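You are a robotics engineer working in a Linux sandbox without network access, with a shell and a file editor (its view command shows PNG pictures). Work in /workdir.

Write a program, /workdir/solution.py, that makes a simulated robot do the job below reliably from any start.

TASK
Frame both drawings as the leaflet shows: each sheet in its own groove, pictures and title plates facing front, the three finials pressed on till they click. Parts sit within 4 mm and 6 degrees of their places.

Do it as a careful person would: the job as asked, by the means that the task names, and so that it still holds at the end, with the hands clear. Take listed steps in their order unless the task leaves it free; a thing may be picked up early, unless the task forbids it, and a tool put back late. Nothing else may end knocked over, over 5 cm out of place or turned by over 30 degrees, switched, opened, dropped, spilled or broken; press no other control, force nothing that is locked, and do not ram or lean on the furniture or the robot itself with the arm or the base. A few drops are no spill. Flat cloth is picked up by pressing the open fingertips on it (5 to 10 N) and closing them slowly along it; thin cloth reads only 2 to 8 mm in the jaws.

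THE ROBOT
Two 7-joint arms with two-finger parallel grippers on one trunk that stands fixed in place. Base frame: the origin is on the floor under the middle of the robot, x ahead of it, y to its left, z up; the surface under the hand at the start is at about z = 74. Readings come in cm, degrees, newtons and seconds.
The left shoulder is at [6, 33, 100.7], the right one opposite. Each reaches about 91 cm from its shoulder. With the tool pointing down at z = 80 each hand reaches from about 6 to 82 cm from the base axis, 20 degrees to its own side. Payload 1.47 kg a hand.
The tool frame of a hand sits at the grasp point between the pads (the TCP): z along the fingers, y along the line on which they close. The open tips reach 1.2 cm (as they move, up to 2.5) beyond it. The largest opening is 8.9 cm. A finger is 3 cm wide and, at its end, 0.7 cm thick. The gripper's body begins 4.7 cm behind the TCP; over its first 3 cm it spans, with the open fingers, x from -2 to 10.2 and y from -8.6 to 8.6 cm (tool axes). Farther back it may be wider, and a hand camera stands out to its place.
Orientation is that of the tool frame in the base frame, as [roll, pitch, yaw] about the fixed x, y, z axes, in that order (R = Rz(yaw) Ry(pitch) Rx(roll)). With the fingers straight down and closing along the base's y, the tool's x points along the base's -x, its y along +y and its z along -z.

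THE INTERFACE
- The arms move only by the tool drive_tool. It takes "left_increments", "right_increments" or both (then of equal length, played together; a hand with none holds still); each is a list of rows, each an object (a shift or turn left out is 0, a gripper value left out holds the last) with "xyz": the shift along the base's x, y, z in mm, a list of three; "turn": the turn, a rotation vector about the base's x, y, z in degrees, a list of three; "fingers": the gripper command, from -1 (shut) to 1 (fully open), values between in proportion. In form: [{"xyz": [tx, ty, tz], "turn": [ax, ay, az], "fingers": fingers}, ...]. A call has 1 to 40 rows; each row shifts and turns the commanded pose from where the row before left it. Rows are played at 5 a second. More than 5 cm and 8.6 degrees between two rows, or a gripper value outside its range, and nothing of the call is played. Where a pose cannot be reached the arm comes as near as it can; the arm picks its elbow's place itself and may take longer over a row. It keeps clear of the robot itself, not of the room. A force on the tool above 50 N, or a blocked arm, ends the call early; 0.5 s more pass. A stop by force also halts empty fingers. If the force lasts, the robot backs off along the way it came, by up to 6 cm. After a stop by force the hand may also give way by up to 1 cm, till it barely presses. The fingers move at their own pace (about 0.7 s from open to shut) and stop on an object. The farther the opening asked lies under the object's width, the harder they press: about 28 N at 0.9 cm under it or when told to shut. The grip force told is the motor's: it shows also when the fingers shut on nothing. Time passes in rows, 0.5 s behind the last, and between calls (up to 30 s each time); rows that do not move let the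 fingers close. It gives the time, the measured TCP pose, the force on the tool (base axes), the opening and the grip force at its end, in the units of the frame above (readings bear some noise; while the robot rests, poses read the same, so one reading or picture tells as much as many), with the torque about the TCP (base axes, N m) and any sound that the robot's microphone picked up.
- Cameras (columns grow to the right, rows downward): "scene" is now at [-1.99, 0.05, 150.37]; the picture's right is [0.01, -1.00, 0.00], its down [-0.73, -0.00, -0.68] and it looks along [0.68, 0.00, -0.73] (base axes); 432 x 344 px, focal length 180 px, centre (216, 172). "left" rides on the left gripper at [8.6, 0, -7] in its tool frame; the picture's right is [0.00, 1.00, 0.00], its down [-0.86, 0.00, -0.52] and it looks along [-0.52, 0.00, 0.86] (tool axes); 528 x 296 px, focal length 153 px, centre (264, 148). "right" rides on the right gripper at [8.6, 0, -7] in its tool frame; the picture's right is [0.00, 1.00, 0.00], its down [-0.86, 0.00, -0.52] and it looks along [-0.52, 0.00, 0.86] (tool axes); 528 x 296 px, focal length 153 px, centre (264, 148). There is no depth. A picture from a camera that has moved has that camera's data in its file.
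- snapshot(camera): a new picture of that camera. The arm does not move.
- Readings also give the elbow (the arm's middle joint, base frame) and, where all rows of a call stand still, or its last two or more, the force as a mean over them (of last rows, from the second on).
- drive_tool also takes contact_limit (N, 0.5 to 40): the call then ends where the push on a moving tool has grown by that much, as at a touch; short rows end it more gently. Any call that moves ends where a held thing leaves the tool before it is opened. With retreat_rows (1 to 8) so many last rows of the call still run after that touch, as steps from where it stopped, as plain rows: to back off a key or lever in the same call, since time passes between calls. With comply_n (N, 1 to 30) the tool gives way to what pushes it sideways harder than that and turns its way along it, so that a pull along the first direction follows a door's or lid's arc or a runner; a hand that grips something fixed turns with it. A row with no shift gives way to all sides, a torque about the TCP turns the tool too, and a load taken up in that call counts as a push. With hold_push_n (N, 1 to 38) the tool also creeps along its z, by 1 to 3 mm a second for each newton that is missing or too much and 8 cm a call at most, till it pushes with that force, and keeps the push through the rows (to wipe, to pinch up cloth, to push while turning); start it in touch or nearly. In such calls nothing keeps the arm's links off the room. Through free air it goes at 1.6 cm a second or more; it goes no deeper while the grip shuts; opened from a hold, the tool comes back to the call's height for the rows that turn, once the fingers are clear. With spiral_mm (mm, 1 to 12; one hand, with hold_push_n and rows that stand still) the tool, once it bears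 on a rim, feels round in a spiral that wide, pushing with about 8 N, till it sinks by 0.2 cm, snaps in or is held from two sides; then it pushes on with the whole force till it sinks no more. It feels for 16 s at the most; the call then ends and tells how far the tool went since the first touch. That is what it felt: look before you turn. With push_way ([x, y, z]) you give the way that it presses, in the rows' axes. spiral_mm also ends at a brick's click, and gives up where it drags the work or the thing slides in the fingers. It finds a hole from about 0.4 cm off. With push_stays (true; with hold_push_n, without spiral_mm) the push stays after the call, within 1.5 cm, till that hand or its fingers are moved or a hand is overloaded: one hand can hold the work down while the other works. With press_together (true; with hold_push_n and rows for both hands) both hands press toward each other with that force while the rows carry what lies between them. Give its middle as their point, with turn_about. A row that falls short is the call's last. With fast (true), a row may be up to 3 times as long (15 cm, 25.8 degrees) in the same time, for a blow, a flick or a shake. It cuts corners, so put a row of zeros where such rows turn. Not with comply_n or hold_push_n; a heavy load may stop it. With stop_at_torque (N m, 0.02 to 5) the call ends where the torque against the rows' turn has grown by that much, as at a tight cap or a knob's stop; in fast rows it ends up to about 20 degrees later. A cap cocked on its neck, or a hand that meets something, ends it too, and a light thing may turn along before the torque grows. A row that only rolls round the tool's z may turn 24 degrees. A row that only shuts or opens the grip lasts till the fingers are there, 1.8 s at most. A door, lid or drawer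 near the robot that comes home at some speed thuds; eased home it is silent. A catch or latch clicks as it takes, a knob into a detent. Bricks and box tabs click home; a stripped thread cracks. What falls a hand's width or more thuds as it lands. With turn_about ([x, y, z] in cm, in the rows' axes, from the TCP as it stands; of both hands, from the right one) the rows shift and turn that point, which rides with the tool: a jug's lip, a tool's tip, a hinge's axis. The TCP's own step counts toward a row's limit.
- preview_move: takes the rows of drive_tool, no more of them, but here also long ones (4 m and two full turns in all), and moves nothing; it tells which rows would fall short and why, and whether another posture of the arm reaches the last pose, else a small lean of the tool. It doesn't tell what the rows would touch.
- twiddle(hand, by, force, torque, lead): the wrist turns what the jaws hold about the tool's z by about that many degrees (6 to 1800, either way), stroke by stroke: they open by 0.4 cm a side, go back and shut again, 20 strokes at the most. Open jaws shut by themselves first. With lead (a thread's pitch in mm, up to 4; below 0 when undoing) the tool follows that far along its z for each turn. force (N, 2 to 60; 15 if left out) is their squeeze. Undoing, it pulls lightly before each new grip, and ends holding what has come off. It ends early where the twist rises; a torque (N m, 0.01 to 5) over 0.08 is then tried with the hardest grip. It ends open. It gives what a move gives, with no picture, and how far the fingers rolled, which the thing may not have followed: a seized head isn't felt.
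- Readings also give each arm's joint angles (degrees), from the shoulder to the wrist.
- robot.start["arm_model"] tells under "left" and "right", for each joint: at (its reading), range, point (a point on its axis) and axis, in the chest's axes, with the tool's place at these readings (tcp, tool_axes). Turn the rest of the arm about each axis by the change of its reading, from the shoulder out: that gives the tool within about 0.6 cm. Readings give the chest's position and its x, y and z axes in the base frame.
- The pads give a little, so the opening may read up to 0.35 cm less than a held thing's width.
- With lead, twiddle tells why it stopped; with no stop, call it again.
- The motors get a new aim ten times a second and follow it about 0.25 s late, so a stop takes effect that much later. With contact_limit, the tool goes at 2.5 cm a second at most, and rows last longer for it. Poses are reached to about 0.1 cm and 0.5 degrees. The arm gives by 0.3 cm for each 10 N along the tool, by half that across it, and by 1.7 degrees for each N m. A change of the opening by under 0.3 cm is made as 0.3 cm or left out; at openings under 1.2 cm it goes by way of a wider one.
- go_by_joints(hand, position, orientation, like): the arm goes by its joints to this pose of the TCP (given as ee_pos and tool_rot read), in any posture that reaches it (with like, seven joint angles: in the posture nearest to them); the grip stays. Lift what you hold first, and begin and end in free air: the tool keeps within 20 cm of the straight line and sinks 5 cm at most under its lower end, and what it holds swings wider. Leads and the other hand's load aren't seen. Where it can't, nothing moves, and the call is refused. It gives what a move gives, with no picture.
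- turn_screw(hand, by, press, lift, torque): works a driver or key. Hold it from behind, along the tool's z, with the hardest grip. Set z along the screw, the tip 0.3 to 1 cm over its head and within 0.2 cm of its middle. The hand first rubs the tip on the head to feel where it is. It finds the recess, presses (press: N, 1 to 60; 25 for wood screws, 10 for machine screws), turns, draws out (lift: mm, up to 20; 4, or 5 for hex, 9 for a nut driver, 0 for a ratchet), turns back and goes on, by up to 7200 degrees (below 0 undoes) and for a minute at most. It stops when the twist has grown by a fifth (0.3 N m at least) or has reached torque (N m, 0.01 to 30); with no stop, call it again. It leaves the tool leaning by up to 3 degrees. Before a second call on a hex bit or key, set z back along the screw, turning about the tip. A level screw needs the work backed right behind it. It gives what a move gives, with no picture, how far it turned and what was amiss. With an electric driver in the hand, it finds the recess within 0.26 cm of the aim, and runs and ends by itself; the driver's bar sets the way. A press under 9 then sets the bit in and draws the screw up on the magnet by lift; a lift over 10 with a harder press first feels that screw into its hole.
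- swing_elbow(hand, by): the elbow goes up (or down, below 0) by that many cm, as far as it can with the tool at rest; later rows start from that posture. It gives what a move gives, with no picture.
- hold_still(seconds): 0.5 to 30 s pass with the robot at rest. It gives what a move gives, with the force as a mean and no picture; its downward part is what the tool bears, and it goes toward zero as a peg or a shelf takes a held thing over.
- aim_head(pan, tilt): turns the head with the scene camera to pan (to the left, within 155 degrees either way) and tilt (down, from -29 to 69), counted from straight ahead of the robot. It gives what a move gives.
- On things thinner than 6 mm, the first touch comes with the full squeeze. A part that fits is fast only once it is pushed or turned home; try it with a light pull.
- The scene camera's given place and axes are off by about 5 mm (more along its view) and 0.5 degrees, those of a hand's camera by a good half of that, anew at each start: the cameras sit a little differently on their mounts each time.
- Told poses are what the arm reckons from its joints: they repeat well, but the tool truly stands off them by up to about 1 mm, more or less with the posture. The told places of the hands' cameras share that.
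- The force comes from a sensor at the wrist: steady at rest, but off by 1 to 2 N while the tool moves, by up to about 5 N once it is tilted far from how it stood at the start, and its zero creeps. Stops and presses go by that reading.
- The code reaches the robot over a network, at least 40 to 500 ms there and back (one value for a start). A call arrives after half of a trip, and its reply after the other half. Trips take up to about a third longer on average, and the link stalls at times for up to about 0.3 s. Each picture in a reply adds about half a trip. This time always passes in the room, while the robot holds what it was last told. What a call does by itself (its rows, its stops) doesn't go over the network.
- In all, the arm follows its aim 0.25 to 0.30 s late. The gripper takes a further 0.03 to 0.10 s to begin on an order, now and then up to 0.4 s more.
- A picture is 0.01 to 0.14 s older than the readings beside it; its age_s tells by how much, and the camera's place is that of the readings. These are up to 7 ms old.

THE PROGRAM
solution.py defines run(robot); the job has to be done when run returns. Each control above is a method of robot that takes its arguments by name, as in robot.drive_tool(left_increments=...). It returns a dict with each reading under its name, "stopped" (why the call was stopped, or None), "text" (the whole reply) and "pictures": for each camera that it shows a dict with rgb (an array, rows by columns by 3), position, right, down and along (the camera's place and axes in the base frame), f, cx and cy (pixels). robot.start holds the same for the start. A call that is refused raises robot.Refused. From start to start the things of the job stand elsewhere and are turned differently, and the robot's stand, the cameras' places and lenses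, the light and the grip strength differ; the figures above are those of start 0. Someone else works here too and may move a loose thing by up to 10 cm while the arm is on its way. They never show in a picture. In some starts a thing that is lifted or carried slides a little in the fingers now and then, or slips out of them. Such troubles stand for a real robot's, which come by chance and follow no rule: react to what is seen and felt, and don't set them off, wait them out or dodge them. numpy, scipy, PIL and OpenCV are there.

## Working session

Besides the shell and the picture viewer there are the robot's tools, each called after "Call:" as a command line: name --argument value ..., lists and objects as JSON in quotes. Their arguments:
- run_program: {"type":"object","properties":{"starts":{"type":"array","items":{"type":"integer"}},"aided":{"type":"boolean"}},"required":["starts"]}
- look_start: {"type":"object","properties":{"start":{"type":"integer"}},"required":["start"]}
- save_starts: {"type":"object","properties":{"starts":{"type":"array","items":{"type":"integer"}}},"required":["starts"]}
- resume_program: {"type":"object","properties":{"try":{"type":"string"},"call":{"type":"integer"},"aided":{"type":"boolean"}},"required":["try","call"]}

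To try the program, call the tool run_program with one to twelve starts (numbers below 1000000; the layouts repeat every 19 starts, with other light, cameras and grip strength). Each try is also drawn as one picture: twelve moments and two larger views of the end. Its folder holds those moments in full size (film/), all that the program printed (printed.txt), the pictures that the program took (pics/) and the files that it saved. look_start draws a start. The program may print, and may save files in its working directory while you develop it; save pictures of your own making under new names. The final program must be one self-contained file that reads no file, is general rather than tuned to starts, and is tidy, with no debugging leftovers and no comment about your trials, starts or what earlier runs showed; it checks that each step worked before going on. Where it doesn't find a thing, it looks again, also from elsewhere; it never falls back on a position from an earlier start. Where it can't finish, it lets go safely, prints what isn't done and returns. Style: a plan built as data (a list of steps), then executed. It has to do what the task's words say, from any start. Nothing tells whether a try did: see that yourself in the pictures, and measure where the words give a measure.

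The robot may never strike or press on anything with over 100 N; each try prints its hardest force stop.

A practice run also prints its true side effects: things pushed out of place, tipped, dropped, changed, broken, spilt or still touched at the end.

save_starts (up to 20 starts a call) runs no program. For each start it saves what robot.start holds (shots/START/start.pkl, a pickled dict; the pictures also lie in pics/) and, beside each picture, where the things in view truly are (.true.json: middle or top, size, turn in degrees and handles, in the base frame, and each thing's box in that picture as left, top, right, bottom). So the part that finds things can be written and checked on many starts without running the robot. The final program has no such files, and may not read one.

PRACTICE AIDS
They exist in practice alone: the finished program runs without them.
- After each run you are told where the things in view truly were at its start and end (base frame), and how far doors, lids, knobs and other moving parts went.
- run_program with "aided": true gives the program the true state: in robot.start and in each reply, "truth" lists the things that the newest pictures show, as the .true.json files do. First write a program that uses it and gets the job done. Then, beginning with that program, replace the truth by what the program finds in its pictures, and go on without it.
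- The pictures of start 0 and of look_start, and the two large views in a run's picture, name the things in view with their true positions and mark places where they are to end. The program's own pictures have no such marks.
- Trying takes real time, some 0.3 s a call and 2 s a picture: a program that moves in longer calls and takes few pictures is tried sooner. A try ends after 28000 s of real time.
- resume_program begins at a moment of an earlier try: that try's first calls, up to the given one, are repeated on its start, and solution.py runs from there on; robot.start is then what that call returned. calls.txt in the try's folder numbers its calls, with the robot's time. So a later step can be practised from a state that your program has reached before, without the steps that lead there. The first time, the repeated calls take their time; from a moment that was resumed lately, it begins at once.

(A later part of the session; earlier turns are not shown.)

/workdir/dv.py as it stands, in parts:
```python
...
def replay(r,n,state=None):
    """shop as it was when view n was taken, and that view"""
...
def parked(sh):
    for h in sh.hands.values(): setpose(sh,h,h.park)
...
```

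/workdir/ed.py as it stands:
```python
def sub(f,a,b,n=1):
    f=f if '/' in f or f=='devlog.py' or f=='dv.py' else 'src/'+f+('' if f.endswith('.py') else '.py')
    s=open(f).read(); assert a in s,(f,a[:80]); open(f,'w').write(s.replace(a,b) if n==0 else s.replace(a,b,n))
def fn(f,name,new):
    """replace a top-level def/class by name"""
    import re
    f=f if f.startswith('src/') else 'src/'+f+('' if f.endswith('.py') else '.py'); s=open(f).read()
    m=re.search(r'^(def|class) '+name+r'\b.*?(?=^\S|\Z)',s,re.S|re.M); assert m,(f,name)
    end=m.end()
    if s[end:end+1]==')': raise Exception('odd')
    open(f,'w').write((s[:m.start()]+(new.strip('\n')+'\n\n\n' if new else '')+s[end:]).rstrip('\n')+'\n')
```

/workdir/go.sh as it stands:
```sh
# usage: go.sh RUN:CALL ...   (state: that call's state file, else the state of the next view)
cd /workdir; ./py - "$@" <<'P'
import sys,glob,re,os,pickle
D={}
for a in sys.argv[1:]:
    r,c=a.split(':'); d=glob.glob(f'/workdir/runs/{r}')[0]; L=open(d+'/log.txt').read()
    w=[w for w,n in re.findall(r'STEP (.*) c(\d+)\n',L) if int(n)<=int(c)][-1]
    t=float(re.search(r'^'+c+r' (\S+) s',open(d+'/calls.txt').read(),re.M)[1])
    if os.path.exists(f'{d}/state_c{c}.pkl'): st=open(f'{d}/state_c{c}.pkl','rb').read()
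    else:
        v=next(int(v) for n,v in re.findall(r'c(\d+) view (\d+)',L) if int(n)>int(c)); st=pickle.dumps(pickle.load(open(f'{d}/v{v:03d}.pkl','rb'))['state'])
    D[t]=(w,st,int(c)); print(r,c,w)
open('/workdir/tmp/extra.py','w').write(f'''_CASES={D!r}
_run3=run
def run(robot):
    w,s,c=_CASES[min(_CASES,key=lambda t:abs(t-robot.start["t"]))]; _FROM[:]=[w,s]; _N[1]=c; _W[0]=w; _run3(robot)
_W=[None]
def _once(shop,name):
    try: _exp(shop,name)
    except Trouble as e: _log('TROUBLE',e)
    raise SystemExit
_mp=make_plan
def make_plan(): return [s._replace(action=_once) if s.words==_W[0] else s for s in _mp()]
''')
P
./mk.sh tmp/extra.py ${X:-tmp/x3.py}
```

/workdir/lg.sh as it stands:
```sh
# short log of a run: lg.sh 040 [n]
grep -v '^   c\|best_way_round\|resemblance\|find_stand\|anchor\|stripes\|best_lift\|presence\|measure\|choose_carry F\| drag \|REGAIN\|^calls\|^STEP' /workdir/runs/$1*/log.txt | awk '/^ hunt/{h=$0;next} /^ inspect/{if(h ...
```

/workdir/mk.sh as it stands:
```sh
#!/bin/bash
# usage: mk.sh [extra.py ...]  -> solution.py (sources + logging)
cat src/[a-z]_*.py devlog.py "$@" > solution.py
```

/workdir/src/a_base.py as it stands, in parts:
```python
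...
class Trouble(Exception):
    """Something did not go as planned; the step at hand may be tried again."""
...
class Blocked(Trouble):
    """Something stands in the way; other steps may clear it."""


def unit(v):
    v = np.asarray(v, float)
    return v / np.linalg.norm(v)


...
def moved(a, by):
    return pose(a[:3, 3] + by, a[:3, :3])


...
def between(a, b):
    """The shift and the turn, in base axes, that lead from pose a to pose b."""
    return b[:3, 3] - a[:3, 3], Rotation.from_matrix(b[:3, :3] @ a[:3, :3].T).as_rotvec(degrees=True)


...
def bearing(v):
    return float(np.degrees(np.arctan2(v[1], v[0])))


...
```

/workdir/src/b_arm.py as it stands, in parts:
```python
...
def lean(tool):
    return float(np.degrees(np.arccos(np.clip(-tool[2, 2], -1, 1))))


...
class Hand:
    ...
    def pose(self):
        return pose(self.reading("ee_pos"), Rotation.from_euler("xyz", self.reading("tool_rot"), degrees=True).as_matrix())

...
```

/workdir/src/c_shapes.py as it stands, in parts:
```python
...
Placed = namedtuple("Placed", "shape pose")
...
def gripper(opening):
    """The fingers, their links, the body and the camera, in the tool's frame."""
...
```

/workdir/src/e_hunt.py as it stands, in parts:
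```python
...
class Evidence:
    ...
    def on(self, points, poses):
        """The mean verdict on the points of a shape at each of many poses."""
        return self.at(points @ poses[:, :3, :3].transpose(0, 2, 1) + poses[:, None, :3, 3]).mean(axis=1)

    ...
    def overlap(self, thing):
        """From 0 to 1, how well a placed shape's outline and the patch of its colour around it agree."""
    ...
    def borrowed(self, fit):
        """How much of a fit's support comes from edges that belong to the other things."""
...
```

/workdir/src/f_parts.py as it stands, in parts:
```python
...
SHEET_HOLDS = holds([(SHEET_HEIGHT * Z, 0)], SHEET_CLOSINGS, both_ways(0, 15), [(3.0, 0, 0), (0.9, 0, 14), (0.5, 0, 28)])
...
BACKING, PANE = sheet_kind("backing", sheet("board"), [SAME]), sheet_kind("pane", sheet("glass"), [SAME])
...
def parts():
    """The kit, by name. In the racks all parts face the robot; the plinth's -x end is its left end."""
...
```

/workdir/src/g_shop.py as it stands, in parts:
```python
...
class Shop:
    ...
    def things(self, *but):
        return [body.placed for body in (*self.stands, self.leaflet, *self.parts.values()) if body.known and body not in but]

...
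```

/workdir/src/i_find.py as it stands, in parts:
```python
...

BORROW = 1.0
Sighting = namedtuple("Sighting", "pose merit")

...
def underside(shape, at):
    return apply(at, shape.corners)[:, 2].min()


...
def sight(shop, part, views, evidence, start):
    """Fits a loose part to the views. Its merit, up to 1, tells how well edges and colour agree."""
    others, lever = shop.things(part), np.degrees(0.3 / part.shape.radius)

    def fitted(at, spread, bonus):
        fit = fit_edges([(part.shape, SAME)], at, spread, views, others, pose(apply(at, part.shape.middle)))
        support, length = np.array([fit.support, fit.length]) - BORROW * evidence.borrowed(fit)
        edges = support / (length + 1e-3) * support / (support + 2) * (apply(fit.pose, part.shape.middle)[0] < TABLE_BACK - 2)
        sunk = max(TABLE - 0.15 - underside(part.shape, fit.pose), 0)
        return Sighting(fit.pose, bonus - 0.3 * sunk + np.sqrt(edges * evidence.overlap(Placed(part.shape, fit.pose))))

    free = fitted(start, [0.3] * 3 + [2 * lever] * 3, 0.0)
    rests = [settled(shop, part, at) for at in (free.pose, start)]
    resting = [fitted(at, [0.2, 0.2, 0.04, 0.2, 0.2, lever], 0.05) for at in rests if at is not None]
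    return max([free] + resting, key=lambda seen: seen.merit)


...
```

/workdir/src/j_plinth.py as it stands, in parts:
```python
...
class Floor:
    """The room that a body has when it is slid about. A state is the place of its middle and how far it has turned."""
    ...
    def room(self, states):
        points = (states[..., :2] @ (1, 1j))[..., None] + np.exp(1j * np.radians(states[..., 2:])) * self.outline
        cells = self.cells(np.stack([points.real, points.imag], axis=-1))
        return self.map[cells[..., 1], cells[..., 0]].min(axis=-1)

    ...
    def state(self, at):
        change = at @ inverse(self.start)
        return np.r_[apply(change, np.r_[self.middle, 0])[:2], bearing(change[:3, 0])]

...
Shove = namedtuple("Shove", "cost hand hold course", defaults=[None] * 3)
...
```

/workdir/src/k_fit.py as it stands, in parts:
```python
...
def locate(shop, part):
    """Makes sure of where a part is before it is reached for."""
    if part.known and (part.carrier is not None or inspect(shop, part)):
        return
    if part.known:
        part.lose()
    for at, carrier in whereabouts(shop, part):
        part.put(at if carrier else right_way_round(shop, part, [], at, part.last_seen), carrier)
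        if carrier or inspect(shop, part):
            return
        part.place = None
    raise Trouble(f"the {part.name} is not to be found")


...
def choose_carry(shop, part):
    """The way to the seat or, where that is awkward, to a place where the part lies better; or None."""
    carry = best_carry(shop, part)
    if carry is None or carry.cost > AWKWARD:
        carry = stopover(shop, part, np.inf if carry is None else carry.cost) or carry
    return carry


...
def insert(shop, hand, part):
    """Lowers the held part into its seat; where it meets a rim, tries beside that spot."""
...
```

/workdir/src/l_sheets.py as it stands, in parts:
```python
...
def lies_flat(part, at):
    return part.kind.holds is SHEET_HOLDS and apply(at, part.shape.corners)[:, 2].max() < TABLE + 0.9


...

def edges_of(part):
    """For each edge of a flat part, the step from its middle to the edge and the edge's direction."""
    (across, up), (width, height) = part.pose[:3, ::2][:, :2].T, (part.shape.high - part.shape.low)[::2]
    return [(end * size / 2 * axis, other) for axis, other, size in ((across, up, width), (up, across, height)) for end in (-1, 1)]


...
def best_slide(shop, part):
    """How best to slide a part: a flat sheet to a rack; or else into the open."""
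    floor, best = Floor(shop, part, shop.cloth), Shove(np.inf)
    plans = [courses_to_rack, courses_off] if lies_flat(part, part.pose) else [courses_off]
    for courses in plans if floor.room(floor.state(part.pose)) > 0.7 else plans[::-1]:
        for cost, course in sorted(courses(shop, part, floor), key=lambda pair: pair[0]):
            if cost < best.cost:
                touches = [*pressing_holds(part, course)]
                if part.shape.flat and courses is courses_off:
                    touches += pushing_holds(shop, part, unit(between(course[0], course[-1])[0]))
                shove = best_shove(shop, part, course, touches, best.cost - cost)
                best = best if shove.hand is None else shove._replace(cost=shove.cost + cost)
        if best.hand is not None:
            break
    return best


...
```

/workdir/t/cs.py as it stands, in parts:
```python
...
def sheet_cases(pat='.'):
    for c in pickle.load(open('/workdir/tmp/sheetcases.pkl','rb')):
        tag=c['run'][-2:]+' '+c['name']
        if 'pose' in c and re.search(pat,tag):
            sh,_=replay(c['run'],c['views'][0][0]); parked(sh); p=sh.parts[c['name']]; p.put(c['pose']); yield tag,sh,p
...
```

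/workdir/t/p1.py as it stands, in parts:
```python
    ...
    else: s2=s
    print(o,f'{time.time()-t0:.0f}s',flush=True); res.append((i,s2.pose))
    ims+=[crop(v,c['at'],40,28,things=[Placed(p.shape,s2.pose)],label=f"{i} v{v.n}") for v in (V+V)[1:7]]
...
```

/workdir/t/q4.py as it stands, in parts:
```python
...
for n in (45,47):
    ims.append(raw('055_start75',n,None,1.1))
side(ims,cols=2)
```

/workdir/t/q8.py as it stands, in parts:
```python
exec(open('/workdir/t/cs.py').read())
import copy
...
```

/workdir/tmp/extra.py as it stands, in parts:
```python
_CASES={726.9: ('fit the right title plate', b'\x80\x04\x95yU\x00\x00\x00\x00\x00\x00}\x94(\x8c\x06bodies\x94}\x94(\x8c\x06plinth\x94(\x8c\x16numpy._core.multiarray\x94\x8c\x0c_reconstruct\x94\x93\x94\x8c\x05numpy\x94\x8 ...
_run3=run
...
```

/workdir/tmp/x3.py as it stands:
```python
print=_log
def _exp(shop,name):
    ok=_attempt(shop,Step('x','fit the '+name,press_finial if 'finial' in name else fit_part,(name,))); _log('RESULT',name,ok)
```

```bash
cd /workdir && ./py - <<'E'
from ed import *
sub('i_find','BORROW = 1.0\n','')
sub('i_find',' - BORROW * evidence',' - evidence')
sub('i_find','''        return Sighting(fit.pose, bonus - 0.3 * sunk + np.sqrt(edges * evidence.overlap(Placed(part.shape, fit.pose))))
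''','''        return Sighting(fit.pose, bonus - 0.3 * sunk + (edges * evidence.overlap(Placed(part.shape, fit.pose))) ** power)
''')
sub('i_find','''    others, lever = shop.things(part), np.degrees(0.3 / part.shape.radius)
''','''    others, lever = shop.things(part), np.degrees(0.3 / part.shape.radius)
    power = 0.28 if part.kind is PANE else 0.5
''')
sub('i_find','''tells how well edges and colour agree."""''','''tells how well edges and colour agree; glass needs less of both."""''')
sub('i_find','''        support, length = np.array([fit.support, fit.length]) - evidence.borrowed(fit)
''','''        support, length = (np.array([fit.support, fit.length]) - evidence.borrowed(fit)).clip(0)
''')
sub('k_fit','raise Trouble(f"the {part.name} is not to be found")','raise Blocked(f"the {part.name} is not to be found")')
sub('a_base','"""Something stands in the way; other steps may clear it."""','"""Trying again at once is no use; other steps may clear the way."""')
sub('l_sheets','''def edges_of(part):''','''def courses_up(shop, part, floor):
    """The way on which the foot of a leaning sheet is pushed under its top, so that this stands out over what it leans on."""
    overhang = 2 * max((out for out, _ in edges_of(part)), key=lambda out: out[2]) * (1, 1, 0)
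    if 2.2 < np.linalg.norm(overhang) < 8:
        yield 0, [moved(part.pose, step) for step in np.linspace(0, overhang - 1.4 * unit(overhang), 4)]


def edges_of(part):''')
sub('l_sheets','''    """How best to slide a part: a flat sheet to a rack; or else into the open."""
    floor, best = Floor(shop, part, shop.cloth), Shove(np.inf)
    plans = [courses_to_rack, courses_off] if lies_flat(part, part.pose) else [courses_off]
    for courses in plans if floor.room(floor.state(part.pose)) > 0.7 else plans[::-1]:
''','''    """How best to slide a part: a flat sheet to a rack, a steep one more upright; or else into the open."""
    floor, best, plans = Floor(shop, part, shop.cloth), Shove(np.inf), [courses_off]
    if lies_flat(part, part.pose):
        plans.insert(int(floor.room(floor.state(part.pose)) < 0.7), courses_to_rack)
    elif part.kind.holds is SHEET_HOLDS and abs(part.pose[2, 1]) < 0.6:
        plans.insert(0, courses_up)
    for courses in plans:
''')
sub('l_sheets','if part.shape.flat and courses is courses_off:','if part.shape.flat and courses is not courses_to_rack:')
E
cat > t/q9.py <<'E'
exec(open('/workdir/t/cs.py').read())
def show(tag,sh,p):
    t0=time.time(); r=best_slide(sh,p)
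    print(tag,p.pose[2,:3],r.hand and f'{r.hand.side} cost {r.cost:.0f} {"press" if r.hold.width else "push"} op {r.hold.opening} lean {lean(r.course[0]@r.hold.tool):.0f} cam {bearing((r.course[0]@r.hold.tool)[:3,0]):.0f} by {between(r.course[0],r.course[-1])[0]} tip {underside(gripper(r.hold.opening),r.course[0]@r.hold.tool)-74:.1f}',f'{time.time()-t0:.0f}s',flush=True)
sh,_=replay('055_start75',48); parked(sh); p=sh.parts['right backing']; show('75',sh,p)
for tag,sh,p in sheet_cases('.'):
    if 0.15<abs(p.pose[2,1])<0.6: print(bool(choose_carry(sh,p)),end=' '); show(tag,sh,p)
E
./py t/q9.py
```

```text
75 [0.02 0.36 0.93] right cost 9 push op 6.0 lean 15 cam -4 by [-3.48  0.23  0.  ] tip 2.0 0s
True 51 left drawing [ 0.   -0.24  0.97] left cost 52 push op 6.0 lean 0 cam 7 by [-12.92  -1.43   0.  ] tip 14.1 1s
True 52 right drawing [-0.94 -0.33  0.04] right cost 35 push op 6.0 lean 15 cam -168 by [2.18 0.47 0.  ] tip 1.9 0s
False 56 left backing [-0.    0.36  0.93] left cost 9 push op 6.0 lean 15 cam 0 by [-3.52 -0.02  0.  ] tip 2.0 0s
True 57 right pane [-0.01  0.27  0.96] right cost 9 push op 6.0 lean 15 cam 2 by [-2.28 -0.06  0.  ] tip 1.9 0s
```

```bash
cd /workdir && grep -n -B4 "view 75 scene" runs/055_start80/log.txt | cut -c1-100; grep -B12 "view 111 right" runs/055_start73/log.txt | cut -c1-110
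```

```text
431-   c311 view 74 scene
432- find_stand left rack True [67.  33.  75.8] 0.1 [0.7s]
433- find_stand right rack True [ 66.66 -27.48  75.78] -0.2 [0.9s]
434- find_stand plinth True [54.16  2.49 76.39] -89.8 [0.3s]
435:   c312 view 75 scene
 anchor right rack share 0.79 len 208 at [ 61.87 -36.84  75.86] -0.0  [0.1s]
 presence right title plate 0.90 [0.0s]
   c482 t816.9 drive r n3 [50.94, -32.91, 81.37] F [-0.1, 0.3, 0.6] op 7.0  
   c483 t818.9 drive r n6 [50.87, -32.8, 78.56] F [0.0, 0.0, 0.5] op 7.0  
   c484 t820.8 drive r n1 [50.86, -32.81, 78.57] F [-0.1, 0.0, 0.5] op 5.6  
   c485 t822.2 drive r n3 [50.83, -32.83, 80.57] F [-0.3, -0.1, 0.6] op 5.6  
   c487 t827.2 drive r n20 [38.37, -31.66, 82.04] F [0.0, 0.2, 0.3] op 5.6  
   c488 t832.1 drive r n21 [38.49, -31.63, 77.58] F [0.2, -0.1, 0.5] op 5.6 stopped in row 21 (right hand): th
   c489 t833.7 drive r n1 [38.48, -31.62, 77.58] F [0.0, 0.0, 0.6] op 7.0  
   c490 t835.1 drive r n3 [38.45, -31.62, 79.11] F [0.2, 0.0, 0.3] op 7.0  
   c491 t836.2 drive r n2 [38.44, -31.65, 82.11] F [0.0, 0.1, 0.4] op 7.0  
   c493 t841.7 drive r n21 [31.08, -32.01, 100.11] F [-0.2, 0.1, 0.4] op 8.88  
   c494 view 111 right
```

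```bash
cd /workdir && ./go.sh 055_start75:176 055_start80:311 055_start73:493
```

```text
055_start75 176 fit the right backing
055_start80 311 fit the left pane
055_start73 493 fit the right title plate
```

Call:
resume_program --try "055_start75" --call 176

```text
start 75: the program ran to its end; ended at 460 s after 97 calls; force stops 0; side effects: none; picture: runs/056_start75/film.png
truly, at the start (base frame, cm): frame plinth middle [60.9, 2.1, 75.2], turned -62.0 degrees; end post middle [64.0, 29.0, 82.9], turned -90.0 degrees; middle post middle [55.5, 47.7, 82.6], turned 56.0 degrees; end post middle [63.9, -25.0, 82.9], turned 89.0 degrees; glazing pane middle [60.5, 39.0, 81.1], turned -90.0 degrees; window mount middle [55.8, 39.0, 81.2], turned -90.0 degrees; pot study middle [51.5, 39.0, 81.1], turned -90.0 degrees; backing board middle [65.0, 39.0, 81.1], turned -90.0 degrees; gold title plate middle [51.5, 29.0, 76.4], turned -90.0 degrees; glazing pane middle [60.2, -35.0, 81.1], turned -91.0 degrees; window mount middle [55.6, -34.9, 81.2], turned -91.0 degrees; leaf study middle [51.2, -34.8, 81.1], turned -91.0 degrees; backing board middle [64.7, -35.1, 81.1], turned -91.0 degrees; silver title plate middle [51.4, -24.8, 76.4], turned -91.0 degrees; top rail middle [62.0, -19.1, 77.2], turned -1.0 degrees; finial middle [58.9, 27.6, 76.7], turned 29.0 degrees
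truly, at the end (base frame, cm): frame plinth middle [52.1, 1.7, 75.2], turned -82.0 degrees; end post middle [51.9, 14.0, 83.5], turned -81.0 degrees; middle post middle [53.5, 2.0, 83.5], turned -82.0 degrees; end post middle [55.1, -10.2, 83.5], turned 98.0 degrees; glazing pane middle [60.5, 39.0, 81.1], turned -90.0 degrees; window mount middle [55.8, 39.0, 81.2], turned -90.0 degrees; pot study middle [51.5, 39.0, 81.1], turned -90.0 degrees; backing board middle [53.7, 8.0, 83.2], turned -82.0 degrees; gold title plate middle [51.5, 29.0, 76.4], turned -90.0 degrees; glazing pane middle [59.2, -34.9, 81.1], turned -93.0 degrees; window mount middle [54.5, -34.7, 81.1], turned -93.0 degrees; leaf study middle [50.0, -34.4, 81.1], turned -93.0 degrees; backing board middle [55.2, -4.0, 83.2], turned -83.0 degrees; silver title plate middle [50.8, -24.5, 76.4], turned -93.0 degrees; top rail middle [61.6, -19.2, 77.2], turned -3.0 degrees; finial middle [57.0, 23.2, 77.3], turned -90.0 degrees
```

Call:
resume_program --try "055_start80" --call 311

```text
start 80: the program ran to its end; ended at 1446 s after 397 calls; force stops 0; side effects: none; picture: runs/057_start80/film.png
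truly, at the start (base frame, cm): frame plinth middle [63.1, 2.8, 75.2], turned -90.0 degrees; end post middle [73.1, 57.3, 75.8], turned -98.0 degrees; middle post middle [69.0, 23.2, 82.9], turned -90.0 degrees; end post middle [68.7, -23.3, 82.9], turned 90.0 degrees; glazing pane middle [65.5, 39.0, 81.1], turned -90.0 degrees; window mount middle [60.8, 39.0, 81.2], turned -90.0 degrees; pot study middle [56.5, 39.0, 81.1], turned -90.0 degrees; backing board middle [70.0, 39.0, 81.1], turned -90.0 degrees; gold title plate middle [56.5, 29.0, 76.4], turned -90.0 degrees; glazing pane middle [65.1, -33.3, 81.1], turned -90.0 degrees; window mount middle [60.4, -33.2, 81.2], turned -90.0 degrees; leaf study middle [56.1, -33.2, 81.1], turned -90.0 degrees; backing board middle [69.6, -33.3, 81.1], turned -90.0 degrees; silver title plate middle [56.2, -23.2, 76.4], turned -90.0 degrees; top rail middle [66.7, -17.4, 77.2], turned 0.0 degrees; finial middle [62.0, 29.0, 77.3], turned -90.0 degrees
truly, at the end (base frame, cm): frame plinth middle [54.1, 2.6, 75.2], turned -90.0 degrees; end post middle [55.5, 14.8, 83.5], turned -89.0 degrees; middle post middle [55.6, 2.6, 83.5], turned -89.0 degrees; end post middle [55.6, -9.6, 83.5], turned 90.0 degrees; glazing pane middle [46.2, 42.6, 74.1], turned -91.0 degrees; window mount middle [55.2, 8.7, 83.2], turned -90.0 degrees; pot study middle [55.9, 8.7, 83.2], turned -90.0 degrees; gold title plate middle [56.5, 29.0, 76.4], turned -90.0 degrees; glazing pane middle [65.1, -33.3, 81.1], turned -90.0 degrees; window mount middle [55.3, -3.4, 83.2], turned -90.0 degrees; leaf study middle [55.9, -3.4, 83.2], turned -90.0 degrees; silver title plate middle [56.2, -23.2, 76.4], turned -90.0 degrees; top rail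 middle [66.7, -17.4, 77.2], turned 0.0 degrees; finial middle [61.7, -23.3, 77.3], turned -90.0 degrees
```

```bash
cd /workdir; for r in 056 057; do ./lg.sh $r 40; done
```

```text
 inspect True 
 best_slide right cost 9 push op 6.0 lean 15 by [-3.37 0.16 0. ]
 hunt 0.79 [ 61.46 -35.05 81.99] up [ 0. -0.36 -0.93]
 inspect True 
 choose_carry right cost 42.9 hold 28 w 0.3 cam -92 lean 21 -> -82 0 False
fit the right backing: the could not be gripped
 hunt 0.63 [ 61.41 -35.05 82.1 ] up [0.01 0.38 0.92]
 inspect True 
 choose_carry right cost 41.8 hold 28 w 0.3 cam 87 lean 20 -> 98 0 False
fit the right backing: the could not be gripped
 hunt 0.46 [ 61.85 -35.12 82.9 ] up [0.04 0.29 0.95]
 inspect True 
 choose_carry right cost 36.2 hold 28 w 0.3 cam 87 lean 17 -> 98 0 False
 insert height 0.18
 seated share 0.80 len 30 off [-0.01 -0.01 0.16] 0.1
RESULT True
 hunt 0.62 [59.05 39.47 75.97] up [-0. 1. -0.]
 inspect True 
 best_slide left cost 22 push op 6.0 lean 0 by [-16. 0.25 0. ]
 hunt 0.73 [46.34 39.88 74.14] up [-0. 1. -0.]
 inspect True 
 best_slide left cost 9 push op 6.0 lean 0 by [-4. 0.03 0. ]
 hunt 0.72 [46.33 39.85 74.1 ] up [ 0. 1. -0.]
 inspect True 
 best_slide left cost 12 push op 6.0 lean 15 by [-4. 0.04 0. ]
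 hunt 0.73 [46.3 39.83 74.1 ] up [-0. 1. 0.]
 inspect True 
 best_slide left cost 14 push op 0.0 lean 0 by [-4. 0.02 0. ]
 hunt 0.72 [46.31 39.9 74.12] up [-0. 1. -0.]
 inspect True 
 best_slide left cost 15 push op 6.0 lean 30 by [-4. 0.08 0. ]
 hunt 0.73 [46.3 39.86 74.11] up [0. 1. 0.]
 inspect True 
 best_slide left cost 16 push op 0.0 lean 0 by [-4. 0.02 0. ]
 hunt 0.76 [46.41 39.83 74.15] up [ 0. 1. -0.]
 inspect True 
 best_slide left cost 17 push op 0.0 lean 15 by [-4. 0.03 0. ]
fit the left pane: the does not come to lie well
 hunt 0.74 [46.32 39.85 74.1 ] up [-0. 1. -0.]
 inspect True 
 best_slide left cost 17 push op 0.0 lean 15 by [-4. 0.03 0. ]
 hunt 0.74 [46.3 39.86 74.11] up [-0. 1. -0.]
 inspect True 
 best_slide left cost 19 push op 0.0 lean 15 by [-4. 0.03 0. ]
 hunt 0.78 [46.32 39.9 74.16] up [ 0. 1. -0.]
 inspect True 
 best_slide left cost 19 push op 0.0 lean 15 by [-4. -0.02 0. ]
 hunt 0.78 [46.34 39.91 74.15] up [ 0. 1. -0.]
 inspect True 
 best_slide left cost 20 push op 0.0 lean 30 by [-4. -0.01 0. ]
 hunt 0.73 [46.32 39.85 74.11] up [ 0. 1. -0.]
 inspect True 
 best_slide left cost 20 push op 6.0 lean 0 by [-4. 0.02 0. ]
 hunt 0.76 [46.34 39.93 74.14] up [0. 1. 0.]
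 inspect True 
 best_slide left cost 21 push op 0.0 lean 30 by [-4. 0. 0.]
```

```bash
cd /workdir; grep -A9 -m1 "best_slide" runs/056_*/log.txt | cut -c1-150; grep -A12 "choose_carry right" runs/056_*/log.txt | grep "drive r n[1-9] \|drive r n1[0-9] \|choose" | cut -c1-140 | head -24; grep "best_lift\|choose_carry" runs/057_*/log.txt | head -8; grep "^ *c.*view\|inspect" runs/057_*/log.txt | head -20 | tr -d '\n' | sed 's/  */ /g'
```

```text
 best_slide right cost 9 push op 6.0 lean 15 by [-3.37  0.16  0.  ] [0.3s]
   c184 t308.9 drive r n8 [67.74, -35.35, 82.26] F [-0.1, -0.1, -0.5] op 5.96  
   c185 t312.8 drive r n15 [67.74, -35.31, 78.27] F [-0.3, 0.0, 0.1] op 6.01 stopped in row 15 (right hand): the force on  
   c186 t314.0 drive r n2 [67.73, -35.31, 78.37] F [-0.1, 0.0, -0.4] op 5.96  
   c187 t315.9 drive r n8 [65.98, -35.34, 78.49] F [-0.1, -0.1, -0.5] op 5.96 stopped in row 6 (right hand): the force on t 
   c188 t316.9 drive r n1 [65.98, -35.32, 79.87] F [-0.1, -0.1, -0.6] op 5.96  
   c189 t318.0 drive r n1 [65.97, -35.26, 82.9] F [-0.1, 0.0, -0.3] op 6.01  
 drag [ 59.04 -34.88  82.1 ] 177 [0.4s]
   c191 t320.8 drive r n6 [64.62, -34.95, 92.75] F [-0.1, -0.1, -0.5] op 8.88  
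   c192 view 3 right
 choose_carry right cost 42.9 hold 28 w 0.3 cam -92 lean 21 -> -82 0 False [0.3s]
   c197 t332.9 drive r n7 [56.82, -34.93, 93.85] F [-0.1, 0.2, 0.3] op 2.16  
   c199 t334.7 drive r n3 [57.29, -34.95, 92.7] F [-0.1, 0.1, 0.3] op 2.16  
   c200 t336.6 drive r n6 [58.41, -34.9, 90.2] F [0.0, 0.2, 0.5] op 2.16  
   c201 t342.4 drive r n1 [58.38, -34.91, 90.18] F [-0.3, 0.5, 0.4] op 0.57  
   c202 t343.6 drive r n1 [58.39, -34.91, 90.18] F [0.0, 0.1, 0.2] op 2.25  
   c203 t344.6 drive r n1 [56.86, -34.93, 93.79] F [-0.1, 0.4, 0.4] op 2.25  
   c205 t347.6 drive r n10 [34.03, -41.98, 110.09] F [0.2, -0.2, -0.3] op 2.25  
 choose_carry right cost 41.8 hold 28 w 0.3 cam 87 lean 20 -> 98 0 False [0.3s]
   c225 t383.1 drive r n15 [57.39, -35.03, 93.09] F [0.0, 0.2, 0.2] op 2.16  
   c227 t384.8 drive r n3 [57.84, -35.0, 91.91] F [0.1, 0.3, 0.2] op 2.16  
   c228 t386.4 drive r n4 [58.39, -34.94, 90.25] F [0.2, 0.3, 0.3] op 2.16  
   c229 t387.6 drive r n1 [58.42, -34.94, 90.5] F [-1.3, 0.2, 4.5] op 0.0  
   c230 t389.2 drive r n1 [58.39, -34.94, 90.49] F [0.1, 0.2, 0.1] op 2.21  
   c231 t390.1 drive r n1 [57.32, -34.94, 93.02] F [-0.4, 0.2, 0.1] op 2.21  
 choose_carry right cost 36.2 hold 28 w 0.3 cam 87 lean 17 -> 98 0 False [0.2s]
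   c253 t429.5 drive r n11 [58.73, -34.98, 93.53] F [0.1, 0.2, 0.2] op 2.25  
   c255 t431.3 drive r n3 [58.98, -34.97, 92.35] F [0.1, 0.1, 0.2] op 2.25  
   c256 t432.9 drive r n4 [59.45, -34.86, 90.59] F [0.0, 0.3, 0.3] op 2.25  
   c257 t434.0 drive r n1 [59.44, -34.89, 90.61] F [0.1, 0.1, 0.3] op 0.32  
   c258 t435.4 drive r n3 [58.85, -34.87, 92.51] F [0.1, 0.2, -0.2] op 0.27  
   c260 t440.2 drive r n15 [55.48, -4.07, 109.02] F [-0.1, -0.1, -0.7] op 0.27  
   c263 t442.9 drive r n3 [55.36, -4.07, 106.57] F [0.1, 0.0, -0.6] op 0.27  
 choose_carry False [0.2s]
 best_lift [59.05 39.47 75.97] inf  [1.2s]
 choose_carry False [0.2s]
 best_lift [46.34 39.88 74.14] inf  [0.2s]
 choose_carry False [0.2s]
 best_lift [46.33 39.85 74.1 ] inf  [0.1s]
 choose_carry False [0.2s]
 best_lift [46.3  39.83 74.1 ] inf  [0.1s]
 c312 view 1 scene c315 view 2 left c318 view 3 left c321 view 4 left c324 view 5 left c327 view 6 left c330 view 7 left c333 view 8 left inspect left pane True [17.9s] c343 view 9 left c346 view 10 left inspect left pane True [4.1s] c356 view 11 left c359 view 12 left inspect left pane True [3.9s] c369 view 13 left c372 view 14 left inspect left pane True [4.8s] c382 view 15 left c385 view 16 left
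```

```bash
cd /workdir && ls && wc -l src/*.py && cat mk.sh go.sh lg.sh
```

```text
cases.py
dev0.py
devlog.py
dv.py
ed.py
geo.py
go.sh
kin.py
lg.sh
lib0.py
mk.sh
mont.py
old
pics
py
res.py
runs
shots
solution.py
src
start0
sumlog.py
t
tmp
tools.py
   124 src/a_base.py
   206 src/b_arm.py
   234 src/c_shapes.py
   251 src/d_sight.py
   107 src/e_hunt.py
   145 src/f_parts.py
    71 src/g_shop.py
   186 src/h_motion.py
   349 src/i_find.py
   149 src/j_plinth.py
   331 src/k_fit.py
   254 src/l_sheets.py
    78 src/z_plan.py
  2485 total
#!/bin/bash
# usage: mk.sh [extra.py ...]  -> solution.py (sources + logging)
cat src/[a-z]_*.py devlog.py "$@" > solution.py
# usage: go.sh RUN:CALL ...   (state: that call's state file, else the state of the next view)
cd /workdir; ./py - "$@" <<'P'
import sys,glob,re,os,pickle
D={}
for a in sys.argv[1:]:
    r,c=a.split(':'); d=glob.glob(f'/workdir/runs/{r}')[0]; L=open(d+'/log.txt').read()
    w=[w for w,n in re.findall(r'STEP (.*) c(\d+)\n',L) if int(n)<=int(c)][-1]
    t=float(re.search(r'^'+c+r' (\S+) s',open(d+'/calls.txt').read(),re.M)[1])
    if os.path.exists(f'{d}/state_c{c}.pkl'): st=open(f'{d}/state_c{c}.pkl','rb').read()
    else:
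        v=next(int(v) for n,v in re.findall(r'c(\d+) view (\d+)',L) if int(n)>int(c)); st=pickle.dumps(pickle.load(open(f'{d}/v{v:03d}.pkl','rb'))['state'])
    D[t]=(w,st,int(c)); print(r,c,w)
open('/workdir/tmp/extra.py','w').write(f'''_CASES={D!r}
_run3=run
def run(robot):
    w,s,c=_CASES[min(_CASES,key=lambda t:abs(t-robot.start["t"]))]; _FROM[:]=[w,s]; _N[1]=c; _W[0]=w; _run3(robot)
_W=[None]
def _once(shop,name):
    try: _exp(shop,name)
    except Trouble as e: _log('TROUBLE',e)
    raise SystemExit
_mp=make_plan
def make_plan(): return [s._replace(action=_once) if s.words==_W[0] else s for s in _mp()]
''')
P
./mk.sh tmp/extra.py ${X:-tmp/x3.py}
# short log of a run: lg.sh 040 [n]
grep -v '^   c\|best_way_round\|resemblance\|find_stand\|anchor\|stripes\|best_lift\|presence\|measure\|choose_carry F\| drag \|REGAIN\|^calls\|^STEP' /workdir/runs/$1*/log.txt | awk '/^ hunt/{h=$0;next} /^ inspect/{if(h)print h; h=""} {print}' | sed 's/ \[[0-9.]*s\]//; s/  */ /g; s/\(left\|right\) \(drawing\|backing\|mount\|pane\|title plate\|finial\) //' | cut -c1-130 | head -${2:-40}
```

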